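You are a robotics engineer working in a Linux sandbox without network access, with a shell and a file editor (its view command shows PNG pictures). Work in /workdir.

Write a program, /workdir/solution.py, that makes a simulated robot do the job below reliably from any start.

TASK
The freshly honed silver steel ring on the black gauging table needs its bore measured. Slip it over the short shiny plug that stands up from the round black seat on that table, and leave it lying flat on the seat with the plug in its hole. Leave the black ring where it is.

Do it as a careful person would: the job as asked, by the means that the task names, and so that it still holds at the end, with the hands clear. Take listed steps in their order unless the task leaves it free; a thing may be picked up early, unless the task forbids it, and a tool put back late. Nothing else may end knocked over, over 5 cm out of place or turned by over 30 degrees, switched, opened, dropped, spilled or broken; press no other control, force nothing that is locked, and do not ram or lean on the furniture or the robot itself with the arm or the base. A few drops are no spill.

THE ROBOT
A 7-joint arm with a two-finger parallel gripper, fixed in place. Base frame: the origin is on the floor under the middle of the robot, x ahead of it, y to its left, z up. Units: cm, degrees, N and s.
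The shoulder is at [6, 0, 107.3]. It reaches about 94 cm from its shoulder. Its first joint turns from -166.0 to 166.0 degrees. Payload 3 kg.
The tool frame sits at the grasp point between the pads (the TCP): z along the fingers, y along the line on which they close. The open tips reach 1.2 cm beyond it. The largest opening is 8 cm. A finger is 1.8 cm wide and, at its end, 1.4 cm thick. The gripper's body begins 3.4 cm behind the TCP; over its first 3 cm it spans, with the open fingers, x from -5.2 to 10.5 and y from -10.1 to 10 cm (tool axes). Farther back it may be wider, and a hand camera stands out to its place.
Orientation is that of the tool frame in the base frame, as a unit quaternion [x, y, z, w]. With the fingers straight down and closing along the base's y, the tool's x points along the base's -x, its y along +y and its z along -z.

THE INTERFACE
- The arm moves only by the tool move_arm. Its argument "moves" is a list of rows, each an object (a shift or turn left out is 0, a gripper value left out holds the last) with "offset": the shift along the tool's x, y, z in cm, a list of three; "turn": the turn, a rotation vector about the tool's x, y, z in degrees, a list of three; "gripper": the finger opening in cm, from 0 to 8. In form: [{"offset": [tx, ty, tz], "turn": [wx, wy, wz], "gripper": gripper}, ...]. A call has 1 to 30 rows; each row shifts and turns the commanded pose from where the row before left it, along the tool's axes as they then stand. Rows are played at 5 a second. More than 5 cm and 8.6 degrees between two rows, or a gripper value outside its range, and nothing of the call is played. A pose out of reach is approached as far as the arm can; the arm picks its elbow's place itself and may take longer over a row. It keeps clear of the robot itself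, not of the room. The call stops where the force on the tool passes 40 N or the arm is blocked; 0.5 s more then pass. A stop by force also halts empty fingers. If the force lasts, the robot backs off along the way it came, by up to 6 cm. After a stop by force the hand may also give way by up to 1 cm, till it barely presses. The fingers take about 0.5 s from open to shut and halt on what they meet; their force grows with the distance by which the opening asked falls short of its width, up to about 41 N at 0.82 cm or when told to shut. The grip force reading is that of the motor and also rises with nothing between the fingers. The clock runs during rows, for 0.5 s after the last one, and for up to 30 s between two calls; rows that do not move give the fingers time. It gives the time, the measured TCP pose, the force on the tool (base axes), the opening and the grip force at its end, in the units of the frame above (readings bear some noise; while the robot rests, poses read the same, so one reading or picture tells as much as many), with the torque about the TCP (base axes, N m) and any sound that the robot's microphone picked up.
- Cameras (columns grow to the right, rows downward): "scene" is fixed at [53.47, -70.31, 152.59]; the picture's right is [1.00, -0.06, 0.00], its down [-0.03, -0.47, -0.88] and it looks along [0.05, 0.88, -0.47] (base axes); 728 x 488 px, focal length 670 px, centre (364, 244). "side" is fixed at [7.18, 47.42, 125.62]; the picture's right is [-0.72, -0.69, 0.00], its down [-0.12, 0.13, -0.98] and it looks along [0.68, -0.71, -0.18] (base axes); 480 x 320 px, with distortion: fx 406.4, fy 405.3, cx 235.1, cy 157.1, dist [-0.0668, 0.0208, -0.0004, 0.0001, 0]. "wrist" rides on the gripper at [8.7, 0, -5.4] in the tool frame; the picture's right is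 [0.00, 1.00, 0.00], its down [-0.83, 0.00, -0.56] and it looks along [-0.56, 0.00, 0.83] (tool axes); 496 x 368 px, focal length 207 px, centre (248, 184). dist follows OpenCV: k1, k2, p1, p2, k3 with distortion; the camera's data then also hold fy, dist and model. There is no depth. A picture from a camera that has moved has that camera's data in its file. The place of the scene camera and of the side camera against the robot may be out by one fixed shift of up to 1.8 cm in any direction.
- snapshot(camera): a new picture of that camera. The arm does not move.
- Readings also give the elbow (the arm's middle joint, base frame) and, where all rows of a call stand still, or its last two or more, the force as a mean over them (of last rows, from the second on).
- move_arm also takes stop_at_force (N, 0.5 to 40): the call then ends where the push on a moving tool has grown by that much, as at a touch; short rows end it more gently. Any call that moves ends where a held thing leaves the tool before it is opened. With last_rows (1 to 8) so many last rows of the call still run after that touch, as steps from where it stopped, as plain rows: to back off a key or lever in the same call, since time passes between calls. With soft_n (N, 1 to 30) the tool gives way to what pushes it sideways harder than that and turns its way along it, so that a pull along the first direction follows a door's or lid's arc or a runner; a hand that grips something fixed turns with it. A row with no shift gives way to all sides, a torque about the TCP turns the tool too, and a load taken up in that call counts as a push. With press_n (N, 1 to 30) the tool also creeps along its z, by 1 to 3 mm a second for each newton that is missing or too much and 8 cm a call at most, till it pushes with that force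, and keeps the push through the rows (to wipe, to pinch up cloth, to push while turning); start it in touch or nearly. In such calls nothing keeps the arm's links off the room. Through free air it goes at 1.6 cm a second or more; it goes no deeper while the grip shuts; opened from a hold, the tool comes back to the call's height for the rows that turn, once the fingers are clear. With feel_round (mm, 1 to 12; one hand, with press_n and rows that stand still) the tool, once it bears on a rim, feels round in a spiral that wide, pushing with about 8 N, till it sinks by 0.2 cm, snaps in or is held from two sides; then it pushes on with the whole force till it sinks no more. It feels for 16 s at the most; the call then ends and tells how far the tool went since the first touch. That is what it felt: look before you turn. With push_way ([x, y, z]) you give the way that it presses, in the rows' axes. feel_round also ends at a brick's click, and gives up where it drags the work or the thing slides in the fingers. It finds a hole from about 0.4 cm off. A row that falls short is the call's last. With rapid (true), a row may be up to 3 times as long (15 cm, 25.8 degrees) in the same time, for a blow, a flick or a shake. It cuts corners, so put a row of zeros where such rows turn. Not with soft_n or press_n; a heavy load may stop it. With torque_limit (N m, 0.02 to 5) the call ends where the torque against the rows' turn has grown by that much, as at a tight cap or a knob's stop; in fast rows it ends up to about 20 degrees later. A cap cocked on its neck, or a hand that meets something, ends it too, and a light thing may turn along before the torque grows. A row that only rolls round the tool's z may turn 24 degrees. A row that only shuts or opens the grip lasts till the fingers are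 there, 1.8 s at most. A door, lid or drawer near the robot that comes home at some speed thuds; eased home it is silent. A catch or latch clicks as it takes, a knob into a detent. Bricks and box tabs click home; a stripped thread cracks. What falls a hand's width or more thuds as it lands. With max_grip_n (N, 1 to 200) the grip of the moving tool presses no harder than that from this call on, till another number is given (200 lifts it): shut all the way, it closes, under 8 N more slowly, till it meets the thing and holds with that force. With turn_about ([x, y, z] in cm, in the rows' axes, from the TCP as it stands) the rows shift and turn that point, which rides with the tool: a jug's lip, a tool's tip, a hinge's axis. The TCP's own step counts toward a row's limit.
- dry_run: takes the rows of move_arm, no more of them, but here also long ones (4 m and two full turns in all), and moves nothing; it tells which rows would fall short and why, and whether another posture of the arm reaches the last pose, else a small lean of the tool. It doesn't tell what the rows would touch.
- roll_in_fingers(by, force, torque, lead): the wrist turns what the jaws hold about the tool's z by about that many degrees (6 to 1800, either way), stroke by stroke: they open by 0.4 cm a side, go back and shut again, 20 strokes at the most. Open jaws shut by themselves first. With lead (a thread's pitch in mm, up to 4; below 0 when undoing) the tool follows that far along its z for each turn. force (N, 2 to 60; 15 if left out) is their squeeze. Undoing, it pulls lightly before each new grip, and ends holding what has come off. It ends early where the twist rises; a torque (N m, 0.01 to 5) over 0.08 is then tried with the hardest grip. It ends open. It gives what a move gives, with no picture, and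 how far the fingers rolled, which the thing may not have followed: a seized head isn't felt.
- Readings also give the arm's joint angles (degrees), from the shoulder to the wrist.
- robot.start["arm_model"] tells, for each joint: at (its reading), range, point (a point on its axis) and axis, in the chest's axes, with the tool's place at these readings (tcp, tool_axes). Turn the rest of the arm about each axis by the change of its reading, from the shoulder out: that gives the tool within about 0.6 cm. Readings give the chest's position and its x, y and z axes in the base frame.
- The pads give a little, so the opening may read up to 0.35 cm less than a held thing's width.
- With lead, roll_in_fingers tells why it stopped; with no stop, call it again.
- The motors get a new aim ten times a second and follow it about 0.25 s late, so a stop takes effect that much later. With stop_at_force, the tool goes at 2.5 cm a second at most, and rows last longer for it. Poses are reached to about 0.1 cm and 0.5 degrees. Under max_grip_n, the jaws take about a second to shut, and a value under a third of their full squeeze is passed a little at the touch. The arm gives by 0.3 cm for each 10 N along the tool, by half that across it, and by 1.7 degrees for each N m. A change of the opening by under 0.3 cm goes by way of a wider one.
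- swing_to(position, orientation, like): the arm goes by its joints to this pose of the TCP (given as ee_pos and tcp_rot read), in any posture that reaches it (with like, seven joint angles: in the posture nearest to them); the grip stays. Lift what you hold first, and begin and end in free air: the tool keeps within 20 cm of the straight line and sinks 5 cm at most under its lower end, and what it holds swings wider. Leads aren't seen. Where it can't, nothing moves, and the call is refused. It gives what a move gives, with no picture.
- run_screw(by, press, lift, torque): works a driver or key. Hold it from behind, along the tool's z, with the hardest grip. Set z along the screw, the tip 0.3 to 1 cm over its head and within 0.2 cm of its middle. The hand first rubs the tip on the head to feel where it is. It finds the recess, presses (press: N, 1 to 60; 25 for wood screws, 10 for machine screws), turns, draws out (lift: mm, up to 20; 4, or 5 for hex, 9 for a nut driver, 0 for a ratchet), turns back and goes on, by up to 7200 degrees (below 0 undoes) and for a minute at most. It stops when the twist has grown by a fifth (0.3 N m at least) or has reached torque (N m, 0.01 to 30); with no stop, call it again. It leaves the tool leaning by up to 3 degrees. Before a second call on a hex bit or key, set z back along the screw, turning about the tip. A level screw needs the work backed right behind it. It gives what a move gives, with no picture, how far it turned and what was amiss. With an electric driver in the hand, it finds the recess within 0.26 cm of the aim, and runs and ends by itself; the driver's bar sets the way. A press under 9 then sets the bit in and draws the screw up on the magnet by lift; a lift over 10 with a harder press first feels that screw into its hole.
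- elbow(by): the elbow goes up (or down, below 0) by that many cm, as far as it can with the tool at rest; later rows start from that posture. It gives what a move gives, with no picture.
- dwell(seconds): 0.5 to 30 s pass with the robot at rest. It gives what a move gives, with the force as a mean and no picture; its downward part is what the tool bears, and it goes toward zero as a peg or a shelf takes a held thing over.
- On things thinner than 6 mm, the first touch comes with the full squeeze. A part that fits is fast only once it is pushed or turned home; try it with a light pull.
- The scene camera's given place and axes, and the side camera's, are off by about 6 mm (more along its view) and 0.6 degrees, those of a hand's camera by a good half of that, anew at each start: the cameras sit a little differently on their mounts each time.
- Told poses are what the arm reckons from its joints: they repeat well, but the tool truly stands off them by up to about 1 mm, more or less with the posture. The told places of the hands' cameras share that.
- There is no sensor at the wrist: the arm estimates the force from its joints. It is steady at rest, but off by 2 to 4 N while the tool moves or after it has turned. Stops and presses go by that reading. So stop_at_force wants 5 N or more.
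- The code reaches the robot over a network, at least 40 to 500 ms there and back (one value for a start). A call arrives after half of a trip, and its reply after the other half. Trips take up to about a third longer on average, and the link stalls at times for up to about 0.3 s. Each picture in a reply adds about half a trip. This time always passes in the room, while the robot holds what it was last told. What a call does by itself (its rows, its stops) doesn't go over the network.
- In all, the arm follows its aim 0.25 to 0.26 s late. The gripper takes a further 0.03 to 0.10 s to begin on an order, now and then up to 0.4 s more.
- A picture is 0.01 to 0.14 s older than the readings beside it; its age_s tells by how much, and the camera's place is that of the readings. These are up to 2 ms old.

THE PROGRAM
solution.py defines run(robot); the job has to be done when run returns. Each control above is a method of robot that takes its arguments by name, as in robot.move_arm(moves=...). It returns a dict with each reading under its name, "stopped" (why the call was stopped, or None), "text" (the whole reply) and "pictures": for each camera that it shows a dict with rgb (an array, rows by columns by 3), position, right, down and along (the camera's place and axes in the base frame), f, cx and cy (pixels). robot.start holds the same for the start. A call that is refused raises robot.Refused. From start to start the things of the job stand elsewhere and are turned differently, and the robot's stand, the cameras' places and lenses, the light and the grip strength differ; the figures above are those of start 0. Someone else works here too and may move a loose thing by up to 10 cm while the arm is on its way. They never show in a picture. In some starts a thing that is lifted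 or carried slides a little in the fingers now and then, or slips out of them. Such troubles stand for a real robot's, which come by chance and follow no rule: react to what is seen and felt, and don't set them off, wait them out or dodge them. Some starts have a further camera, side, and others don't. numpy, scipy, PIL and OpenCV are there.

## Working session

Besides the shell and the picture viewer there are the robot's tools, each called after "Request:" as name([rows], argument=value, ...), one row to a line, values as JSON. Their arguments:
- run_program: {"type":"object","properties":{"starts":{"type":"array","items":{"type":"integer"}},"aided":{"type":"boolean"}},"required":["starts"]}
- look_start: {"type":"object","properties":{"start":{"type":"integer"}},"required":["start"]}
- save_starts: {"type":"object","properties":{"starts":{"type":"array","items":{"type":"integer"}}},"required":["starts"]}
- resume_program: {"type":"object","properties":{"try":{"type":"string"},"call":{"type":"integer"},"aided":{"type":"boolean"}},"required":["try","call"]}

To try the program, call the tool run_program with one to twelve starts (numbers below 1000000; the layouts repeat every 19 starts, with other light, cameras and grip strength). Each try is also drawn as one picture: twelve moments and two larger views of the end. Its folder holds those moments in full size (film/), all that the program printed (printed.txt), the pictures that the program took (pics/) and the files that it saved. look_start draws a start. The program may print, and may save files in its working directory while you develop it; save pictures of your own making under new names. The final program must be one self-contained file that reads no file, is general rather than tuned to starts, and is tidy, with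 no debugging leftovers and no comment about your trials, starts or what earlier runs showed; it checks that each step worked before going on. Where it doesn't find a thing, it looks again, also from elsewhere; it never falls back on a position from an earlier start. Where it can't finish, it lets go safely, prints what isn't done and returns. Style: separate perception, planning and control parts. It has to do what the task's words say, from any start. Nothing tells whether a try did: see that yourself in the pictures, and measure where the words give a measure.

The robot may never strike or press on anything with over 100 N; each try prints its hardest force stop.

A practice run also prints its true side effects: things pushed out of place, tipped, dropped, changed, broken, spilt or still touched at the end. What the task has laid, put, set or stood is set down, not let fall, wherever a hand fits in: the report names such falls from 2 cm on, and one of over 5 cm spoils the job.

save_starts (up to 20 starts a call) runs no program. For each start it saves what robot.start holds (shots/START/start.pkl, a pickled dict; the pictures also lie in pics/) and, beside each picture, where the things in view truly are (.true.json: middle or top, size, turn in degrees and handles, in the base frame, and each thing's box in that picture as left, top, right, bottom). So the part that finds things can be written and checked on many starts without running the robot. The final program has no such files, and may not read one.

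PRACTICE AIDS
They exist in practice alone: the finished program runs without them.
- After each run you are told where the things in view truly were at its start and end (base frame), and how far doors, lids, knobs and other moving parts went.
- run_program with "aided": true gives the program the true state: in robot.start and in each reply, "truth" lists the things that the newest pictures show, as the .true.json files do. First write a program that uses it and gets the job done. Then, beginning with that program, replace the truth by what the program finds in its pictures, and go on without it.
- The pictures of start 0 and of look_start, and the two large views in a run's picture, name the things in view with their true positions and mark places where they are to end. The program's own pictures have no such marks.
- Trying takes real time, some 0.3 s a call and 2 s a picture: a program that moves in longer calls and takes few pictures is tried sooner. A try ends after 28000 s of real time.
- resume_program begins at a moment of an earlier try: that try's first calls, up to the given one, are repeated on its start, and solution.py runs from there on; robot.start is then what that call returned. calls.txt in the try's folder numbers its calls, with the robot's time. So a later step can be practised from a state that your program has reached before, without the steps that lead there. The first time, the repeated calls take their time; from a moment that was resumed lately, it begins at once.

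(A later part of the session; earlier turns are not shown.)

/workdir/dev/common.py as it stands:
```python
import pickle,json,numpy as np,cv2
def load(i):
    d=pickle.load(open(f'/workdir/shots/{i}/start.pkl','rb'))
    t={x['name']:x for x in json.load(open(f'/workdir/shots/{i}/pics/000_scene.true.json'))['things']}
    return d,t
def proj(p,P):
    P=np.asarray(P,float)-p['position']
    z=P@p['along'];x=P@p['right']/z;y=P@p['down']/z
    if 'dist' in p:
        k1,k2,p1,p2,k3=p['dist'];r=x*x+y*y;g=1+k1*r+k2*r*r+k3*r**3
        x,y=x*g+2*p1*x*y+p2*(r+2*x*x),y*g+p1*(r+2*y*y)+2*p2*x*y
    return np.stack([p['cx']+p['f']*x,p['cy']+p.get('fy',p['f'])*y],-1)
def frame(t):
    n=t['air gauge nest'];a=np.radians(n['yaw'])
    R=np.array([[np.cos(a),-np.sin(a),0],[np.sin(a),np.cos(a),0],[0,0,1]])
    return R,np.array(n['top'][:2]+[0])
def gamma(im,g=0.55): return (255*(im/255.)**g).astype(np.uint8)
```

Request:
run_program(starts=[0,3,4], aided=true)

```text
start 0: the program ran to its end; ended at 16 s after 18 calls; force stops 0; side effects: none; picture: runs/002_start0/film.png
truly, at the start (base frame, cm): honed ring middle [79.7, 12.8, 96.6], turned -87.0 degrees; air gauge nest top [86.1, 1.4, 97.5], turned 0.0 degrees
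truly, at the end (base frame, cm): honed ring middle [79.7, 12.8, 96.6], turned -87.0 degrees; air gauge nest top [86.1, 1.4, 97.5], turned 0.0 degrees; master ring middle [82.8, 22.5, 96.6], turned 0.0 degrees; gauge button middle [91.0, -12.8, 99.9], slid to -0.0 (shut 0.0, open 0.4); gauge air valve middle [75.2, -3.0, 76.6], turned to 0.0 degrees (shut 0.0, open 90.0); zero button middle [94.0, -20.2, 99.9], slid to -0.0 (shut 0.0, open 0.4)
truly, parts that move: gauge button slides from 0 (shut) to 4 (open) mm: -0 at the start, -0 to -0 on the way, -0 at the end; gauge air valve turns from 0 (shut) to 90 (open) degrees: 0 at the start, 0 to 0 on the way, 0 at the end; zero button slides from 0 (shut) to 4 (open) mm: -0 at the start, -0 to -0 on the way, -0 at the end
on: [-0.0, -0.01, 107.29]
chest axes: [[1.0, 0.0, 0.0], [0.0, 1.0, 0.0], [0.0, 0.0, 1.0]] [] ['stopped', 'text', 'time', 'ee_pos', 'tcp_rot', 'ft_force', 'wrist_torque', 'opening', 'grasp_force', 'joint angles', 'elbow', "joints allow a turn about the tool's z of", 'chest position', 'chest axes', 'truth', 'pictures'] want [ 85.1   0.4 107.5] [0.     0.9877 0.     0.1564]
time: 11.2
ee_pos: [86.08, 1.37, 103.48]
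tcp_rot: [-0.001, 0.988, 0.001, 0.156]
ft_force: [-1.2, 0.0, 0.9]
wrist_torque: [0.05, -0.18, -0.23]
opening: 8.0
grasp_force: 0.1
joint angles: [-9.1, 40.6, 14.6, 70.9, -12.1, 51.9, 6.5]
elbow: [32.61, -2.09, 126.11]
joints allow a turn about the tool's z of: [120.0, -230.0]
chest position: [-0.01, -0.01, 107.29]
chest axes: [[1.0, 0.0, 0.0001], [0.0, 1.0, 0.0], [-0.0001, 0.0, 1.0]] [] ['stopped', 'text', 'time', 'ee_pos', 'tcp_rot', 'ft_force', 'wrist_torque', 'opening', 'grasp_force', 'joint angles', 'elbow', "joints allow a turn about the tool's z of", 'chest position', 'chest axes', 'truth', 'pictures'] want [ 86.1   1.4 103.5] [0.     0.9877 0.     0.1564]
time: 13.3
ee_pos: [66.05, 1.32, 107.35]
tcp_rot: [0.001, 0.991, 0.001, 0.133]
ft_force: [0.6, 0.4, 1.5]
wrist_torque: [0.09, 0.01, -0.14]
opening: 8.0
grasp_force: 0.1
joint angles: [-15.9, 1.9, 17.3, 120.5, -1.3, 42.3, 2.2]
elbow: [15.3, -0.08, 138.61]
joints allow a turn about the tool's z of: [110.0, -210.0]
chest position: [-0.01, -0.01, 107.29]
chest axes: [[1.0, 0.0, 0.0], [0.0, 1.0, 0.0], [0.0, 0.0, 1.0]] [] ['stopped', 'text', 'time', 'ee_pos', 'tcp_rot', 'ft_force', 'wrist_torque', 'opening', 'grasp_force', 'joint angles', 'elbow', "joints allow a turn about the tool's z of", 'chest position', 'chest axes', 'truth', 'pictures'] want [ 66.1   1.4 107.5] [0.     0.9914 0.     0.1305]
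time: 15.5
ee_pos: [64.16, 6.38, 111.61]
tcp_rot: [-0.083, 0.904, 0.035, 0.418]
ft_force: [0.2, 0.2, -0.7]
wrist_torque: [0.1, -0.18, -0.19]
opening: 8.0
grasp_force: 0.0
joint angles: [6.4, -6.9, 6.5, 139.0, 44.3, -2.4, -42.4]
elbow: [10.22, 1.41, 139.71]
joints allow a turn about the tool's z of: [180.0, -260.0]
chest position: [-0.0, -0.02, 107.29]
chest axes: [[1.0, 0.0, 0.0], [0.0, 1.0, 0.0001], [0.0, -0.0001, 1.0]] [] ['stopped', 'text', 'time', 'ee_pos', 'tcp_rot', 'ft_force', 'wrist_torque', 'opening', 'grasp_force', 'joint angles', 'elbow', "joints allow a turn about the tool's z of", 'chest position', 'chest axes', 'truth', 'pictures'] want [ 64.1   6.4 111.5] [-0.079   0.9029  0.0368  0.421 ]

start 3: the program ran to its end; ended at 15 s after 18 calls; force stops 0; side effects: none; picture: runs/002_start3/film.png
truly, at the start (base frame, cm): honed ring middle [57.8, -54.6, 96.6], turned -45.0 degrees; air gauge nest top [58.4, -63.5, 97.5], turned -45.0 degrees; master ring middle [62.4, -44.3, 96.6], turned -45.0 degrees
truly, at the end (base frame, cm): honed ring middle [57.8, -54.6, 96.6], turned -45.0 degrees; air gauge nest top [58.4, -63.5, 97.5], turned -45.0 degrees; master ring middle [62.4, -44.3, 96.6], turned -45.0 degrees; gauge button middle [51.8, -77.0, 99.9], slid to -0.0 (shut 0.0, open 0.4); zero button middle [48.6, -84.3, 99.9], slid to -0.0 (shut 0.0, open 0.4)
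truly, parts that move: gauge button slides from 0 (shut) to 4 (open) mm: -0 at the start, -0 to -0 on the way, -0 at the end; gauge air valve turns from 0 (shut) to 90 (open) degrees: 0 at the start, 0 to 0 on the way, 0 at the end; zero button slides from 0 (shut) to 4 (open) mm: -0 at the start, -0 to -0 on the way, -0 at the end
 107.3]
chest axes: [[1.0, 0.0, 0.0], [0.0, 1.0, 0.0], [0.0, 0.0, 1.0]] [] ['stopped', 'text', 'time', 'ee_pos', 'tcp_rot', 'ft_force', 'wrist_torque', 'opening', 'grasp_force', 'joint angles', 'elbow', "joints allow a turn about the tool's z of", 'chest position', 'chest axes', 'truth', 'pictures'] want [ 56.99 -63.5  107.5 ] [ 0.378   0.9125 -0.0599  0.1445]
time: 10.3
ee_pos: [58.41, -63.53, 103.53]
tcp_rot: [0.378, 0.913, -0.06, 0.144]
ft_force: [0.1, 1.3, 0.0]
wrist_torque: [-0.19, 0.14, -0.05]
opening: 8.0
grasp_force: 0.0
joint angles: [-37.5, 48.1, -22.8, 59.6, 21.9, 57.8, -14.6]
elbow: [26.69, -19.91, 122.7]
joints allow a turn about the tool's z of: [140.0, -210.0]
chest position: [-0.0, -0.01, 107.3]
chest axes: [[1.0, 0.0, 0.0], [0.0, 1.0, 0.0], [0.0, 0.0, 1.0]] [] ['stopped', 'text', 'time', 'ee_pos', 'tcp_rot', 'ft_force', 'wrist_torque', 'opening', 'grasp_force', 'joint angles', 'elbow', "joints allow a turn about the tool's z of", 'chest position', 'chest axes', 'truth', 'pictures'] want [ 58.4 -63.5 103.5] [ 0.378   0.9125 -0.0599  0.1445]
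time: 12.4
ee_pos: [44.16, -49.32, 107.42]
tcp_rot: [0.378, 0.917, -0.046, 0.121]
ft_force: [-0.7, 1.2, 1.6]
wrist_torque: [0.0, -0.01, -0.29]
opening: 8.0
grasp_force: 0.0
joint angles: [-23.8, 6.7, -29.7, 115.0, 8.2, 44.7, -13.2]
elbow: [14.2, -8.09, 137.79]
joints allow a turn about the tool's z of: [130.0, -190.0]
chest position: [-0.0, -0.01, 107.3]
chest axes: [[1.0, 0.0, 0.0], [0.0, 1.0, 0.0], [0.0, 0.0, 1.0]] [] ['stopped', 'text', 'time', 'ee_pos', 'tcp_rot', 'ft_force', 'wrist_torque', 'opening', 'grasp_force', 'joint angles', 'elbow', "joints allow a turn about the tool's z of", 'chest position', 'chest axes', 'truth', 'pictures'] want [ 44.26 -49.36 107.5 ] [ 0.3794  0.916  -0.05    0.1206]
time: 14.6
ee_pos: [46.41, -44.45, 111.56]
tcp_rot: [0.272, 0.864, -0.13, 0.404]
ft_force: [1.1, 1.2, -1.1]
wrist_torque: [0.0, 0.15, -0.24]
opening: 8.0
grasp_force: 0.1
joint angles: [-7.2, -5.9, -34.0, 133.6, 58.4, 2.7, -65.0]
elbow: [9.0, -5.0, 139.41]
joints allow a turn about the tool's z of: [180.0, -250.0]
chest position: [0.01, -0.01, 107.3]
chest axes: [[1.0, 0.0, -0.0001], [0.0, 1.0, 0.0], [0.0001, 0.0, 1.0]] [] ['stopped', 'text', 'time', 'ee_pos', 'tcp_rot', 'ft_force', 'wrist_torque', 'opening', 'grasp_force', 'joint angles', 'elbow', "joints allow a turn about the tool's z of", 'chest position', 'chest axes', 'truth', 'pictures'] want [ 46.38 -44.41 111.5 ] [ 0.2725  0.8644 -0.1271  0.4031]

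start 4: the program ran to its end; ended at 16 s after 18 calls; force stops 0; side effects: none; picture: runs/002_start4/film.png
truly, at the start (base frame, cm): honed ring middle [69.4, 5.6, 96.6], turned 0.0 degrees; air gauge nest top [76.1, 1.4, 97.5], turned 0.0 degrees; master ring middle [65.5, 16.1, 96.6], turned 0.0 degrees; gauge button middle [81.0, -12.8, 99.9], slid to -0.0 (shut 0.0, open 0.4)
truly, at the end (base frame, cm): honed ring middle [69.4, 5.6, 96.6], turned 0.0 degrees; air gauge nest top [76.1, 1.4, 97.5], turned 0.0 degrees; master ring middle [65.5, 16.1, 96.6], turned 0.0 degrees; gauge button middle [81.0, -12.8, 99.9], slid to -0.0 (shut 0.0, open 0.4); zero button middle [84.0, -20.2, 99.9], slid to -0.0 (shut 0.0, open 0.4)
truly, parts that move: gauge button slides from 0 (shut) to 4 (open) mm: -0 at the start, -0 to -0 on the way, -0 at the end; gauge air valve turns from 0 (shut) to 90 (open) degrees: 0 at the start, 0 to 0 on the way, 0 at the end; zero button slides from 0 (shut) to 4 (open) mm: -0 at the start, -0 to -0 on the way, -0 at the end
 position: [-0.01, -0.01, 107.31]
chest axes: [[1.0, 0.0, 0.0], [0.0, 1.0, 0.0], [0.0, 0.0, 1.0]] [] ['stopped', 'text', 'time', 'ee_pos', 'tcp_rot', 'ft_force', 'wrist_torque', 'opening', 'grasp_force', 'joint angles', 'elbow', "joints allow a turn about the tool's z of", 'chest position', 'chest axes', 'truth', 'pictures'] want [ 75.1   0.4 107.5] [0.     0.9877 0.     0.1564]
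time: 10.7
ee_pos: [76.1, 1.42, 103.5]
tcp_rot: [-0.001, 0.988, -0.001, 0.156]
ft_force: [0.6, -0.4, -0.5]
wrist_torque: [-0.07, 0.21, 0.13]
opening: 8.0
grasp_force: 0.2
joint angles: [1.9, 20.1, -0.8, 102.4, -0.2, 39.7, 1.3]
elbow: [24.59, 0.52, 134.19]
joints allow a turn about the tool's z of: [150.0, -240.0]
chest position: [-0.02, -0.01, 107.31]
chest axes: [[1.0, 0.0001, 0.0], [-0.0001, 1.0, 0.0], [0.0, 0.0, 1.0]] [] ['stopped', 'text', 'time', 'ee_pos', 'tcp_rot', 'ft_force', 'wrist_torque', 'opening', 'grasp_force', 'joint angles', 'elbow', "joints allow a turn about the tool's z of", 'chest position', 'chest axes', 'truth', 'pictures'] want [ 76.1   1.4 103.5] [0.     0.9877 0.     0.1564]
time: 13.0
ee_pos: [56.02, 1.35, 107.54]
tcp_rot: [0.0, 0.991, 0.001, 0.132]
ft_force: [0.2, -0.4, -1.0]
wrist_torque: [-0.07, -0.04, 0.07]
opening: 8.0
grasp_force: 0.2
joint angles: [2.0, -15.0, -0.4, 139.2, -0.7, 40.7, 2.1]
elbow: [5.8, -0.11, 140.01]
joints allow a turn about the tool's z of: [120.0, -220.0]
chest position: [-0.01, -0.01, 107.31]
chest axes: [[1.0, 0.0, 0.0], [0.0, 1.0, 0.0], [0.0, 0.0, 1.0]] [] ['stopped', 'text', 'time', 'ee_pos', 'tcp_rot', 'ft_force', 'wrist_torque', 'opening', 'grasp_force', 'joint angles', 'elbow', "joints allow a turn about the tool's z of", 'chest position', 'chest axes', 'truth', 'pictures'] want [ 56.1   1.4 107.5] [0.     0.9914 0.     0.1305]
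time: 15.3
ee_pos: [54.18, 6.37, 111.47]
tcp_rot: [-0.078, 0.904, 0.035, 0.418]
ft_force: [0.8, -1.1, -1.1]
wrist_torque: [0.08, -0.22, 0.22]
opening: 8.0
grasp_force: 0.1
joint angles: [12.5, -25.2, -4.2, 159.9, 4.7, -4.4, -6.9]
elbow: [0.29, -1.9, 139.38]
joints allow a turn about the tool's z of: [180.0, -260.0]
chest position: [-0.01, -0.01, 107.31]
chest axes: [[1.0, 0.0, 0.0], [0.0, 1.0, 0.0], [0.0, 0.0, 1.0]] [] ['stopped', 'text', 'time', 'ee_pos', 'tcp_rot', 'ft_force', 'wrist_torque', 'opening', 'grasp_force', 'joint angles', 'elbow', "joints allow a turn about the tool's z of", 'chest position', 'chest axes', 'truth', 'pictures'] want [ 54.1   6.4 111.5] [-0.079   0.9029  0.0368  0.421 ]
```

```bash
cd /workdir; ls runs/002_start0 runs/002_start0/*/; cat runs/002_start0/calls.txt; cat > dev/mont.py <<'E'
import sys,glob,cv2,numpy as np
fs=sorted(f for a in sys.argv[3:] for f in glob.glob(a));n=int(sys.argv[2])
T=[(255*(cv2.imread(f)/255.)**.7).astype(np.uint8) for f in fs]
T=[cv2.resize(t,T[0].shape[1::-1]) for t in T]
for t,f in zip(T,fs): cv2.putText(t,f.split('/')[-3][-12:]+' '+f.split('/')[-1],(5,15),0,.45,(0,255,255))
while len(T)%n:T.append(0*T[0])
cv2.imwrite(sys.argv[1],np.vstack([np.hstack(T[k:k+n]) for k in range(0,len(T),n)]))
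E
python3 dev/mont.py /tmp/a.png 3 'runs/002_start0/pics/*wrist.png';python3 dev/mont.py /tmp/b.png 3 'runs/002_start3/pics/*wrist.png'
```

```text
runs/002_start0:
calls.txt
film
film.png
log.pkl
pics
printed.txt
solution.py

runs/002_start0/film/:
00_0s.png
01_0s.png
02_6s.png
03_6s.png
04_6s.png
05_6s.png
06_11s.png
07_11s.png
08_11s.png
09_11s.png
10_16s.png
11_16s.png

runs/002_start0/pics/:
000_scene.json
000_scene.png
000_side.json
000_side.png
000_wrist.json
000_wrist.png
002_wrist.json
002_wrist.png
004_wrist.json
004_wrist.png
007_wrist.json
007_wrist.png
009_wrist.json
009_wrist.png
011_wrist.json
011_wrist.png
013_wrist.json
013_wrist.png
016_wrist.json
016_wrist.png
018_wrist.json
018_wrist.png
020_wrist.json
020_wrist.png
1 2.8 s move_arm
2 2.9 s snapshot
3 4.4 s move_arm
4 4.5 s snapshot
5 5.7 s move_arm
6 5.8 s snapshot
7 6.9 s move_arm
8 7.0 s snapshot
9 8.5 s move_arm
10 8.6 s snapshot
11 10.0 s move_arm
12 10.1 s snapshot
13 11.2 s move_arm
14 11.3 s snapshot
15 13.3 s move_arm
16 13.4 s snapshot
17 15.5 s move_arm
18 15.6 s snapshot
```

View /tmp/a.png

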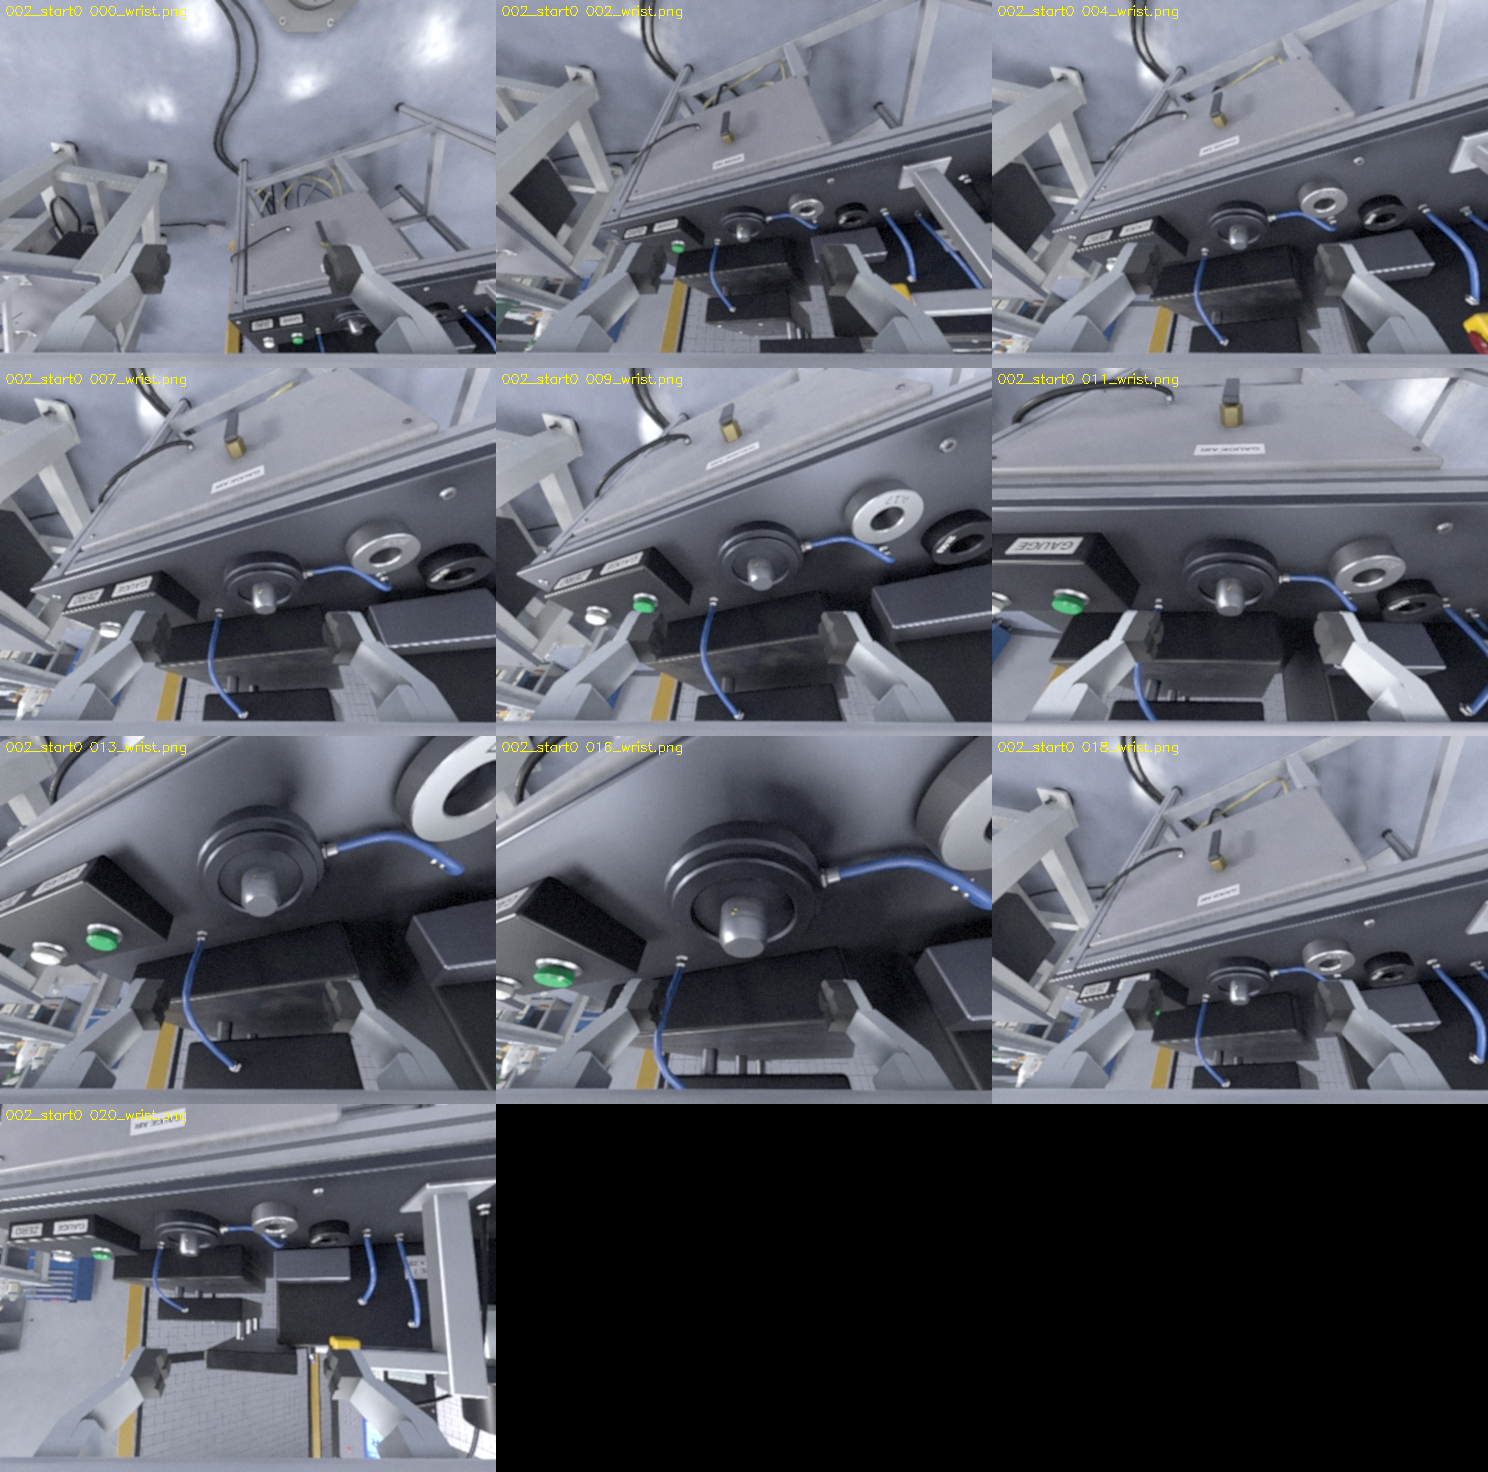

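View /workdir/runs/002_start0/film.png

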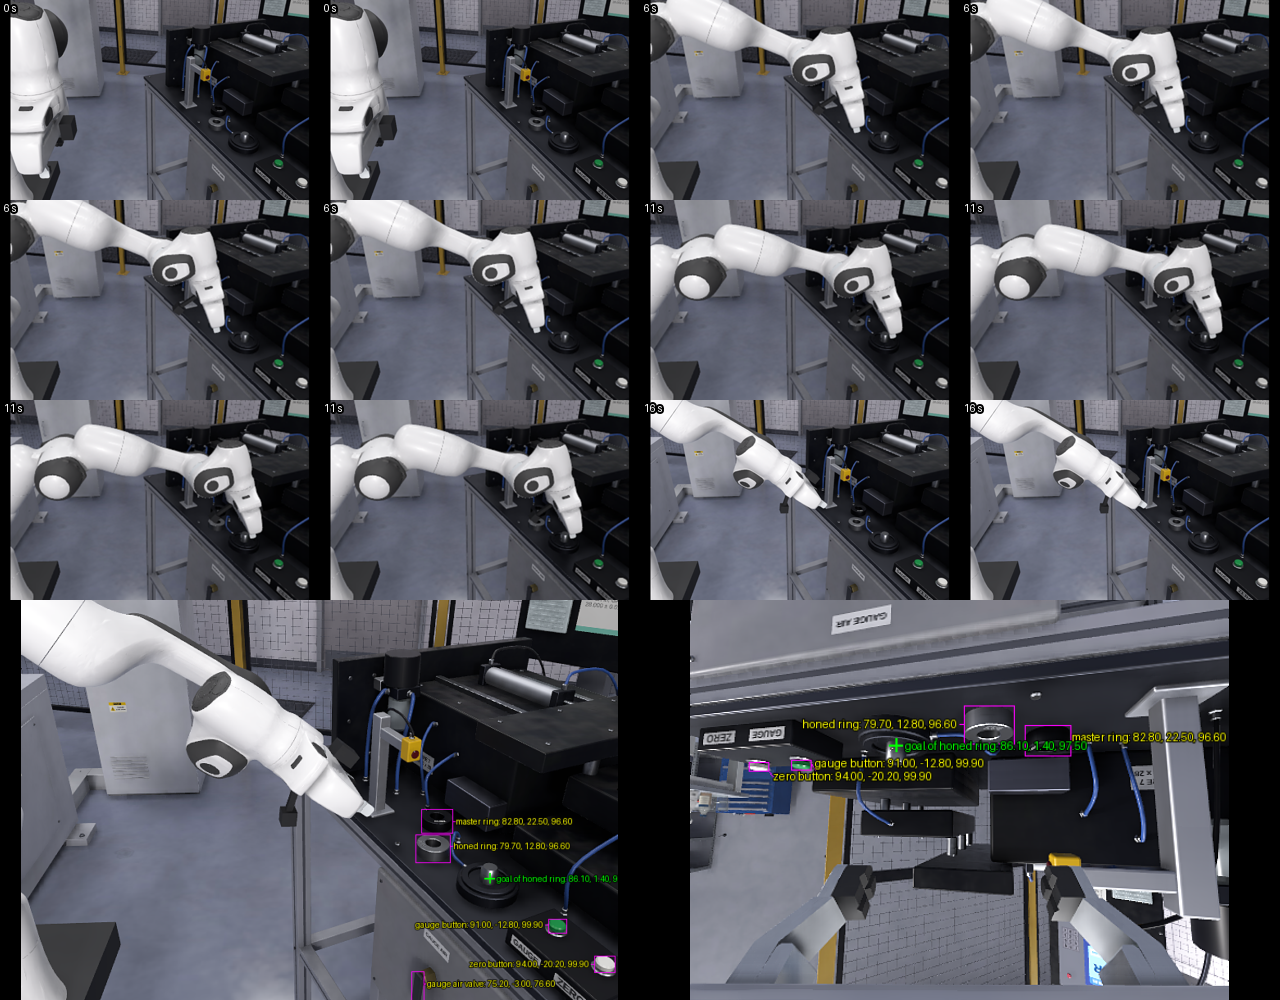

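```bash
cd /workdir/dev; cat > z.py <<'E'
from common import *
from PIL import Image
T=[]
for s in (0,3,4):
    L=[r for r in pickle.load(open(f'../runs/002_start{s}/log.pkl','rb')) if r['pictures']]
    n=load(s)[1]['air gauge nest']['top']
    row=[]
    for k in (5,6):
        p=L[k]['pictures']['wrist'];u,v=proj(p,np.array(n)+[0,0,.5])
        c=cv2.getRectSubPix(p['rgb'],(180,150),(float(round(u))+.5,float(round(v))+.5))[::-1,::-1]
        row.append(cv2.resize(gamma(c,.6),None,fx=4,fy=4,interpolation=cv2.INTER_CUBIC))
    T.append(np.hstack(row))
    print(L[6]['text'],{k:v for k,v in L[6]['pictures']['wrist'].items() if k!='rgb'})
Image.fromarray(np.vstack(T)).save('/tmp/a.png')
E
python3 z.py
```

```text
taken {'position': array([ 76.02,   1.25, 105.97]), 'right': array([-0.0029,  1.    ,  0.0044]), 'down': array([ 0.6133, -0.0017,  0.7899]), 'along': array([ 0.7899,  0.0051, -0.6133]), 'f': 207.1, 'cx': 248.0, 'cy': 184.0, 'age_s': 0.035}
taken {'position': array([ 51.25, -56.62, 106.  ]), 'right': array([ 0.7074,  0.7068, -0.0018]), 'down': array([ 0.4337, -0.432 ,  0.7908]), 'along': array([ 0.5581, -0.5602, -0.6122]), 'f': 207.1, 'cx': 248.0, 'cy': 184.0, 'age_s': 0.047}
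taken {'position': array([ 66.34,   1.62, 106.02]), 'right': array([-0.0019,  1.    , -0.0027]), 'down': array([0.6162, 0.0033, 0.7876]), 'along': array([ 7.876e-01, -1.000e-04, -6.162e-01]), 'f': 207.1, 'cx': 248.0, 'cy': 184.0, 'age_s': 0.052}
```

View /tmp/a.png

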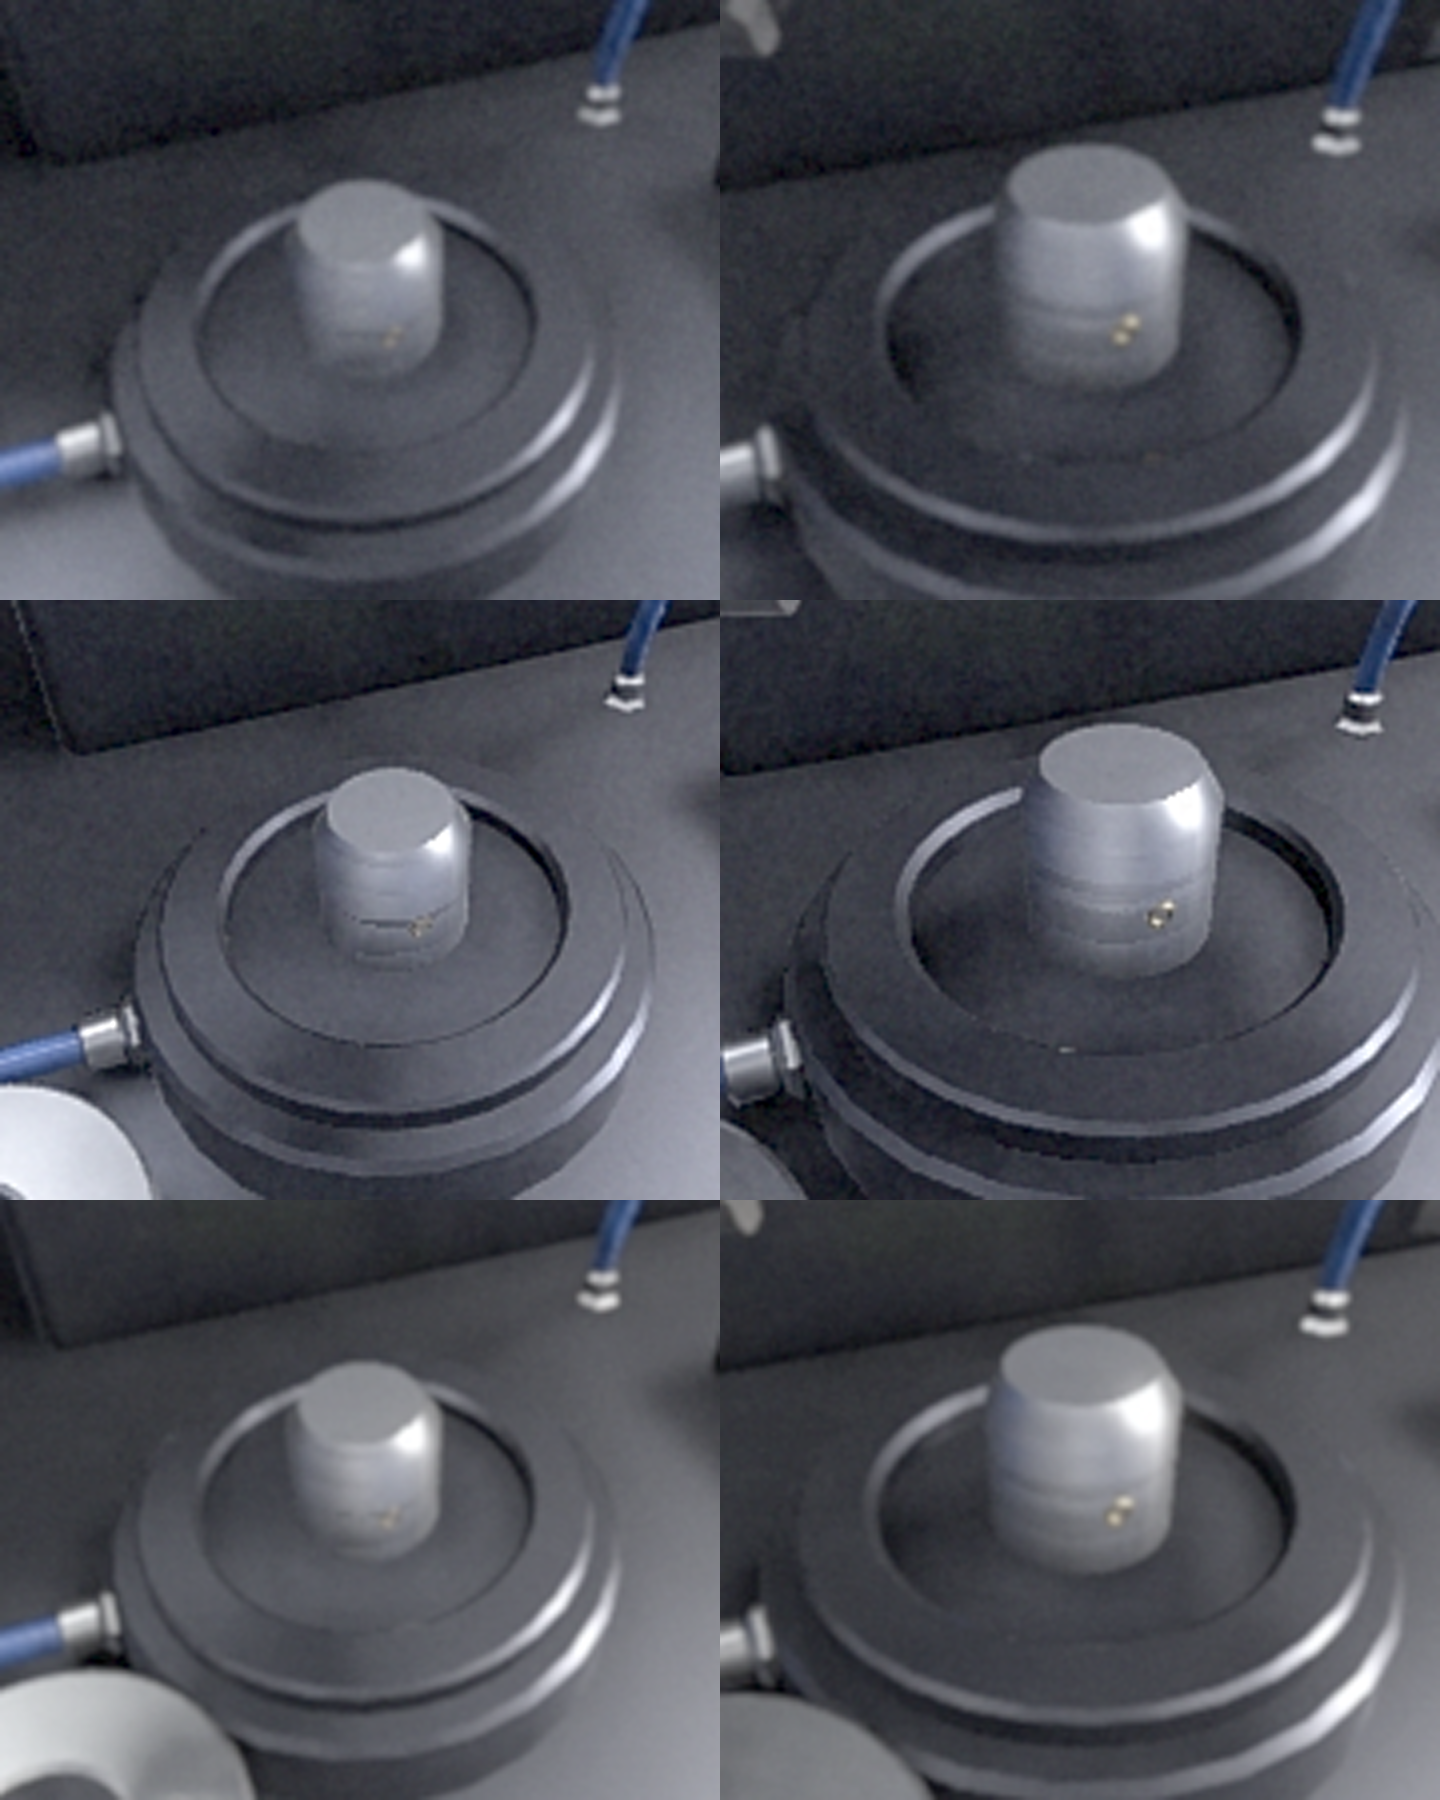

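```bash
cd /workdir/dev; cat > z.py <<'E'
from common import *
from PIL import Image
from scipy.spatial.transform import Rotation as Rot
T=[]
for i in range(19):
    d,t=load(i);p=d['pictures']['wrist'];R=Rot.from_quat(d['tcp_rot'])
    print(i,R.inv().apply(p['position']-d['ee_pos']).round(2),R.inv().apply(p['along']).round(4),R.inv().apply(p['right']).round(4))
    if i<18:T.append(cv2.resize(gamma(p['rgb'][235:305,120:380]),None,fx=2,fy=2,interpolation=cv2.INTER_CUBIC))
Image.fromarray(np.vstack([np.hstack(T[k:k+3]) for k in range(0,18,3)])).save('/tmp/a.png')
E
python3 z.py
```

```text
0 [ 8.84 -0.05 -5.43] [-0.5618  0.0015  0.8274] [-3.e-04  1.e+00 -2.e-03]
1 [ 8.54  0.11 -5.41] [-5.624e-01 -2.000e-04  8.268e-01] [-2.e-04  1.e+00  2.e-04]
2 [ 8.55  0.18 -5.41] [-5.622e-01 -5.000e-04  8.270e-01] [4.e-04 1.e+00 9.e-04]
3 [ 8.83 -0.11 -5.4 ] [-0.5614 -0.0017  0.8275] [4.0e-04 1.0e+00 2.3e-03]
4 [ 8.51  0.17 -5.41] [-0.5616 -0.0019  0.8275] [-9.0e-04  1.0e+00  1.6e-03]
5 [ 8.68 -0.12 -5.4 ] [-0.5632  0.001   0.8264] [ 9.e-04  1.e+00 -7.e-04]
6 [ 8.45  0.05 -5.43] [-5.622e-01  2.000e-04  8.271e-01] [ 2.e-04  1.e+00 -1.e-04]
7 [ 8.66  0.17 -5.4 ] [-5.628e-01  2.000e-04  8.266e-01] [-1.e-04  1.e+00 -3.e-04]
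8 [ 8.5  -0.09 -5.39] [-5.619e-01 -5.000e-04  8.273e-01] [-8.e-04  1.e+00  1.e-04]
9 [ 8.46  0.11 -5.43] [-5.616e-01 -1.000e-04  8.274e-01] [2.e-04 1.e+00 3.e-04]
10 [ 8.49  0.08 -5.44] [-0.5612  0.0014  0.8276] [ 0.0026  1.     -0.    ]
11 [ 8.61 -0.17 -5.42] [-5.620e-01 -3.000e-04  8.272e-01] [-2.e-03  1.e+00 -9.e-04]
12 [ 8.71 -0.18 -5.43] [-0.564   0.0022  0.8258] [ 0.0013  1.     -0.0017]
13 [ 8.52  0.18 -5.4 ] [-5.636e-01  4.000e-04  8.261e-01] [ 2.e-04  1.e+00 -4.e-04]
14 [ 8.55  0.15 -5.42] [-5.613e-01 -2.000e-04  8.276e-01] [-1.e-03  1.e+00 -4.e-04]
15 [ 8.53  0.15 -5.43] [-0.5632 -0.0014  0.8264] [0.0017 1.     0.0028]
16 [ 8.82  0.05 -5.43] [-5.620e-01 -3.000e-04  8.271e-01] [-0.002  1.    -0.001]
17 [ 8.82  0.   -5.39] [-0.5617 -0.0019  0.8274] [0.     1.     0.0023]
18 [ 8.8  -0.08 -5.41] [-0.5612  0.0016  0.8277] [ 0.0011  1.     -0.0011]
```

View /tmp/a.png

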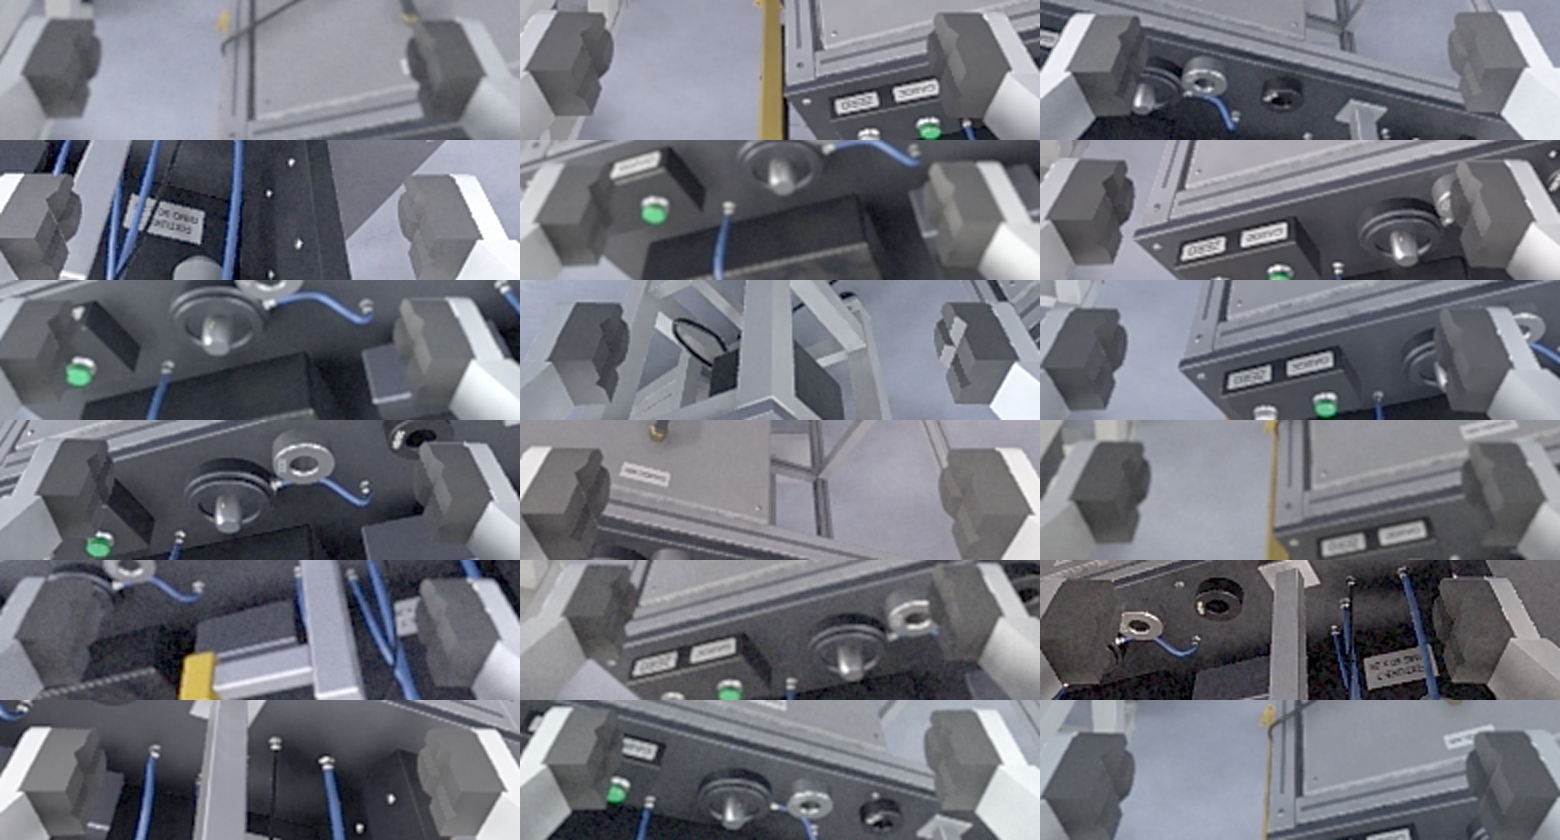

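```bash
cd /workdir/dev; cat > prof.py <<'E'
from common import *
from PIL import Image
from scipy.spatial.transform import Rotation as Rot
from scipy.optimize import least_squares
from scipy.ndimage import map_coordinates as mc
def prep(p):
    g=np.log(p['rgb'].astype(np.float32).mean(2)+15);g=cv2.GaussianBlur(g,(0,0),.7)
    p['gx']=cv2.Sobel(g,-1,1,0,ksize=1)/2;p['gy']=cv2.Sobel(g,-1,0,1,ksize=1)/2
def corr(p,m):
    C=np.stack([p['right'],p['down'],p['along']],1);C2=C@Rot.from_rotvec(m[3:],degrees=True).as_matrix()
    q=dict(p);q.update(position=p['position']+C@m[:3],right=C2[:,0],down=C2[:,1],along=C2[:,2]);return q
def circ(c,r,z,a): return c+np.stack([r*np.cos(a),r*np.sin(a),0*a+z],-1)
def arcs(p,c,M):
    d=p['position']-c;a0=np.arctan2(d[1],d[0]);out=[]
    for r,z,lo,hi in M:
        a=a0+np.radians(np.arange(lo,hi,8.));out.append((circ(c,r,z,a)-c,np.stack([-np.sin(a),np.cos(a),0*a],-1)))
    return np.vstack([o[0] for o in out]),np.vstack([o[1] for o in out])
def match(p,P,T,w):
    uv=proj(p,P);t=proj(p,P+.01*T)-uv;t/=np.linalg.norm(t,axis=1)[:,None];n=t[:,::-1]*[1,-1]
    s=np.arange(-w,w+.01,.25);q=uv[:,None]+s[None,:,None]*n[:,None]
    g=np.abs(mc(p['gx'],[q[...,1],q[...,0]],order=1)*n[:,:1]+mc(p['gy'],[q[...,1],q[...,0]],order=1)*n[:,1:])
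    k=g.argmax(1);ok=(k>0)&(k<len(s)-1);return uv+s[k][:,None]*n,n,ok*np.minimum(g.max(1)/.06,1)
NEST=[(1.1,3.0,0,360),(3.3,.5,-140,140),(4.4,.45,-80,80),(4.9,0,-80,80),(5.,-2,-70,70)]
RING=[(2.97,2.2,0,360),(1.43,2.2,0,360),(3,0,-65,65)]
def bundle(s,NEST,RING):
    L=[r['pictures']['wrist'] for r in pickle.load(open(f'../runs/002_start{s}/log.pkl','rb')) if r['pictures']]
    for p in L:prep(p)
    t=load(s)[1];n=np.array(t['air gauge nest']['top']);r=np.array(t['honed ring']['centre'])-[0,0,1.1]
    m=np.zeros(6)
    for w in [5,4,3,3,2,2,1.5,1.5]:
        D=[]
        for p in L:
            q=corr(p,m)
            for c,M in ((r,RING),(n,NEST)):
                if not M: continue
                P,T=arcs(q,c,M);D.append((p,P+c,*match(q,P+c,T,w)))
        f=lambda m:np.concatenate([((proj(corr(p,m),P)-e)*nn).sum(1)*ww for p,P,e,nn,ww in D]+[m[:3]/.3,m[3:]/.35])
        m=least_squares(f,m,loss='soft_l1',f_scale=.5).x
    print(s,m.round(2));return [corr(p,m) for p in L],n,r
def evid(L,c,lo,hi,zs):
    rs=np.arange(.7,5.5,.025);E=np.zeros((len(zs),len(rs)))
    for p in L:
        d=p['position']-c;a=np.arctan2(d[1],d[0])+np.radians(np.arange(lo,hi,5.))
        R,Z,A=np.meshgrid(rs,zs,a);P=circ(c,R,Z,A);uv=proj(p,P);t=proj(p,circ(c,R,Z,A+.001))-uv;t/=np.linalg.norm(t,axis=-1)[...,None]
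        gx=mc(p['gx'],[uv[...,1],uv[...,0]],order=1);gy=mc(p['gy'],[uv[...,1],uv[...,0]],order=1)
        gn=gx*t[...,1]-gy*t[...,0];gt=gx*t[...,0]+gy*t[...,1]
        E+=((gn**2-gt**2)/(gn**2+gt**2+.03**2)).mean(-1)
    return E/len(L),rs
if __name__=='__main__':
    L,n,r=bundle(3,[(1.1,3.0,0,360)],RING)
    zs=np.arange(3.6,-2.4,-.025);T=[]
    from scipy.ndimage import maximum_filter
    for c,lo,hi,V in((n,0,360,L[2:7]),(n,-85,85,L[2:7]),(r,0,360,L[1:6])):
        E,rs=evid(V,c,lo,hi,zs);T.append(cv2.resize(cv2.applyColorMap((np.clip(E,0,1)*255).astype(np.uint8),cv2.COLORMAP_TURBO),None,fx=2.5,fy=2.5))
        print([(round(float(rs[j]),2),round(float(zs[i]),2),round(float(E[i,j]),2)) for i,j in np.argwhere((E==maximum_filter(E,7))&(E>.4))])
    cv2.imwrite('/tmp/a.png',np.hstack(T))
E
python3 prof.py
```

```text
3 [ 0.59  0.01 -0.04 -0.03 -0.14 -0.64]
[(1.05, 2.95, 0.74), (3.35, 0.88, 0.6), (4.28, 0.8, 0.47), (4.4, 0.7, 0.5), (3.18, 0.6, 0.51), (4.28, 0.48, 0.48), (4.43, 0.28, 0.45), (4.88, 0.23, 0.45), (4.1, 0.1, 0.43), (4.0, 0.0, 0.44), (4.3, 0.0, 0.45), (5.0, 0.0, 0.46), (4.1, -0.1, 0.44), (4.83, -0.3, 0.48)]
[(1.03, 2.93, 0.61), (1.3, 1.8, 0.43), (1.28, 0.83, 0.44), (4.28, 0.8, 0.7), (3.3, 0.75, 0.57), (3.18, 0.63, 0.56), (1.18, 0.55, 0.41), (5.25, 0.5, 0.53), (4.28, 0.48, 0.83), (1.38, 0.3, 0.5), (4.85, 0.2, 0.7), (4.38, 0.18, 0.74), (0.78, 0.05, 0.47), (4.85, -0.27, 0.78), (3.95, -0.35, 0.63), (4.08, -0.35, 0.64), (3.68, -0.42, 0.55), (3.88, -0.52, 0.6), (4.4, -0.6, 0.55), (4.28, -0.72, 0.54), (3.4, -0.82, 0.48), (3.98, -0.82, 0.56), (4.2, -0.82, 0.55), (3.73, -0.9, 0.55), (3.13, -1.0, 0.44), (3.58, -1.07, 0.55), (3.38, -1.35, 0.54), (3.15, -1.65, 0.5), (5.03, -1.67, 0.7), (4.95, -1.85, 0.7), (4.43, -2.37, 0.45)]
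[(1.53, 2.38, 0.8), (1.43, 2.18, 0.95), (3.0, 2.18, 0.87)]
```

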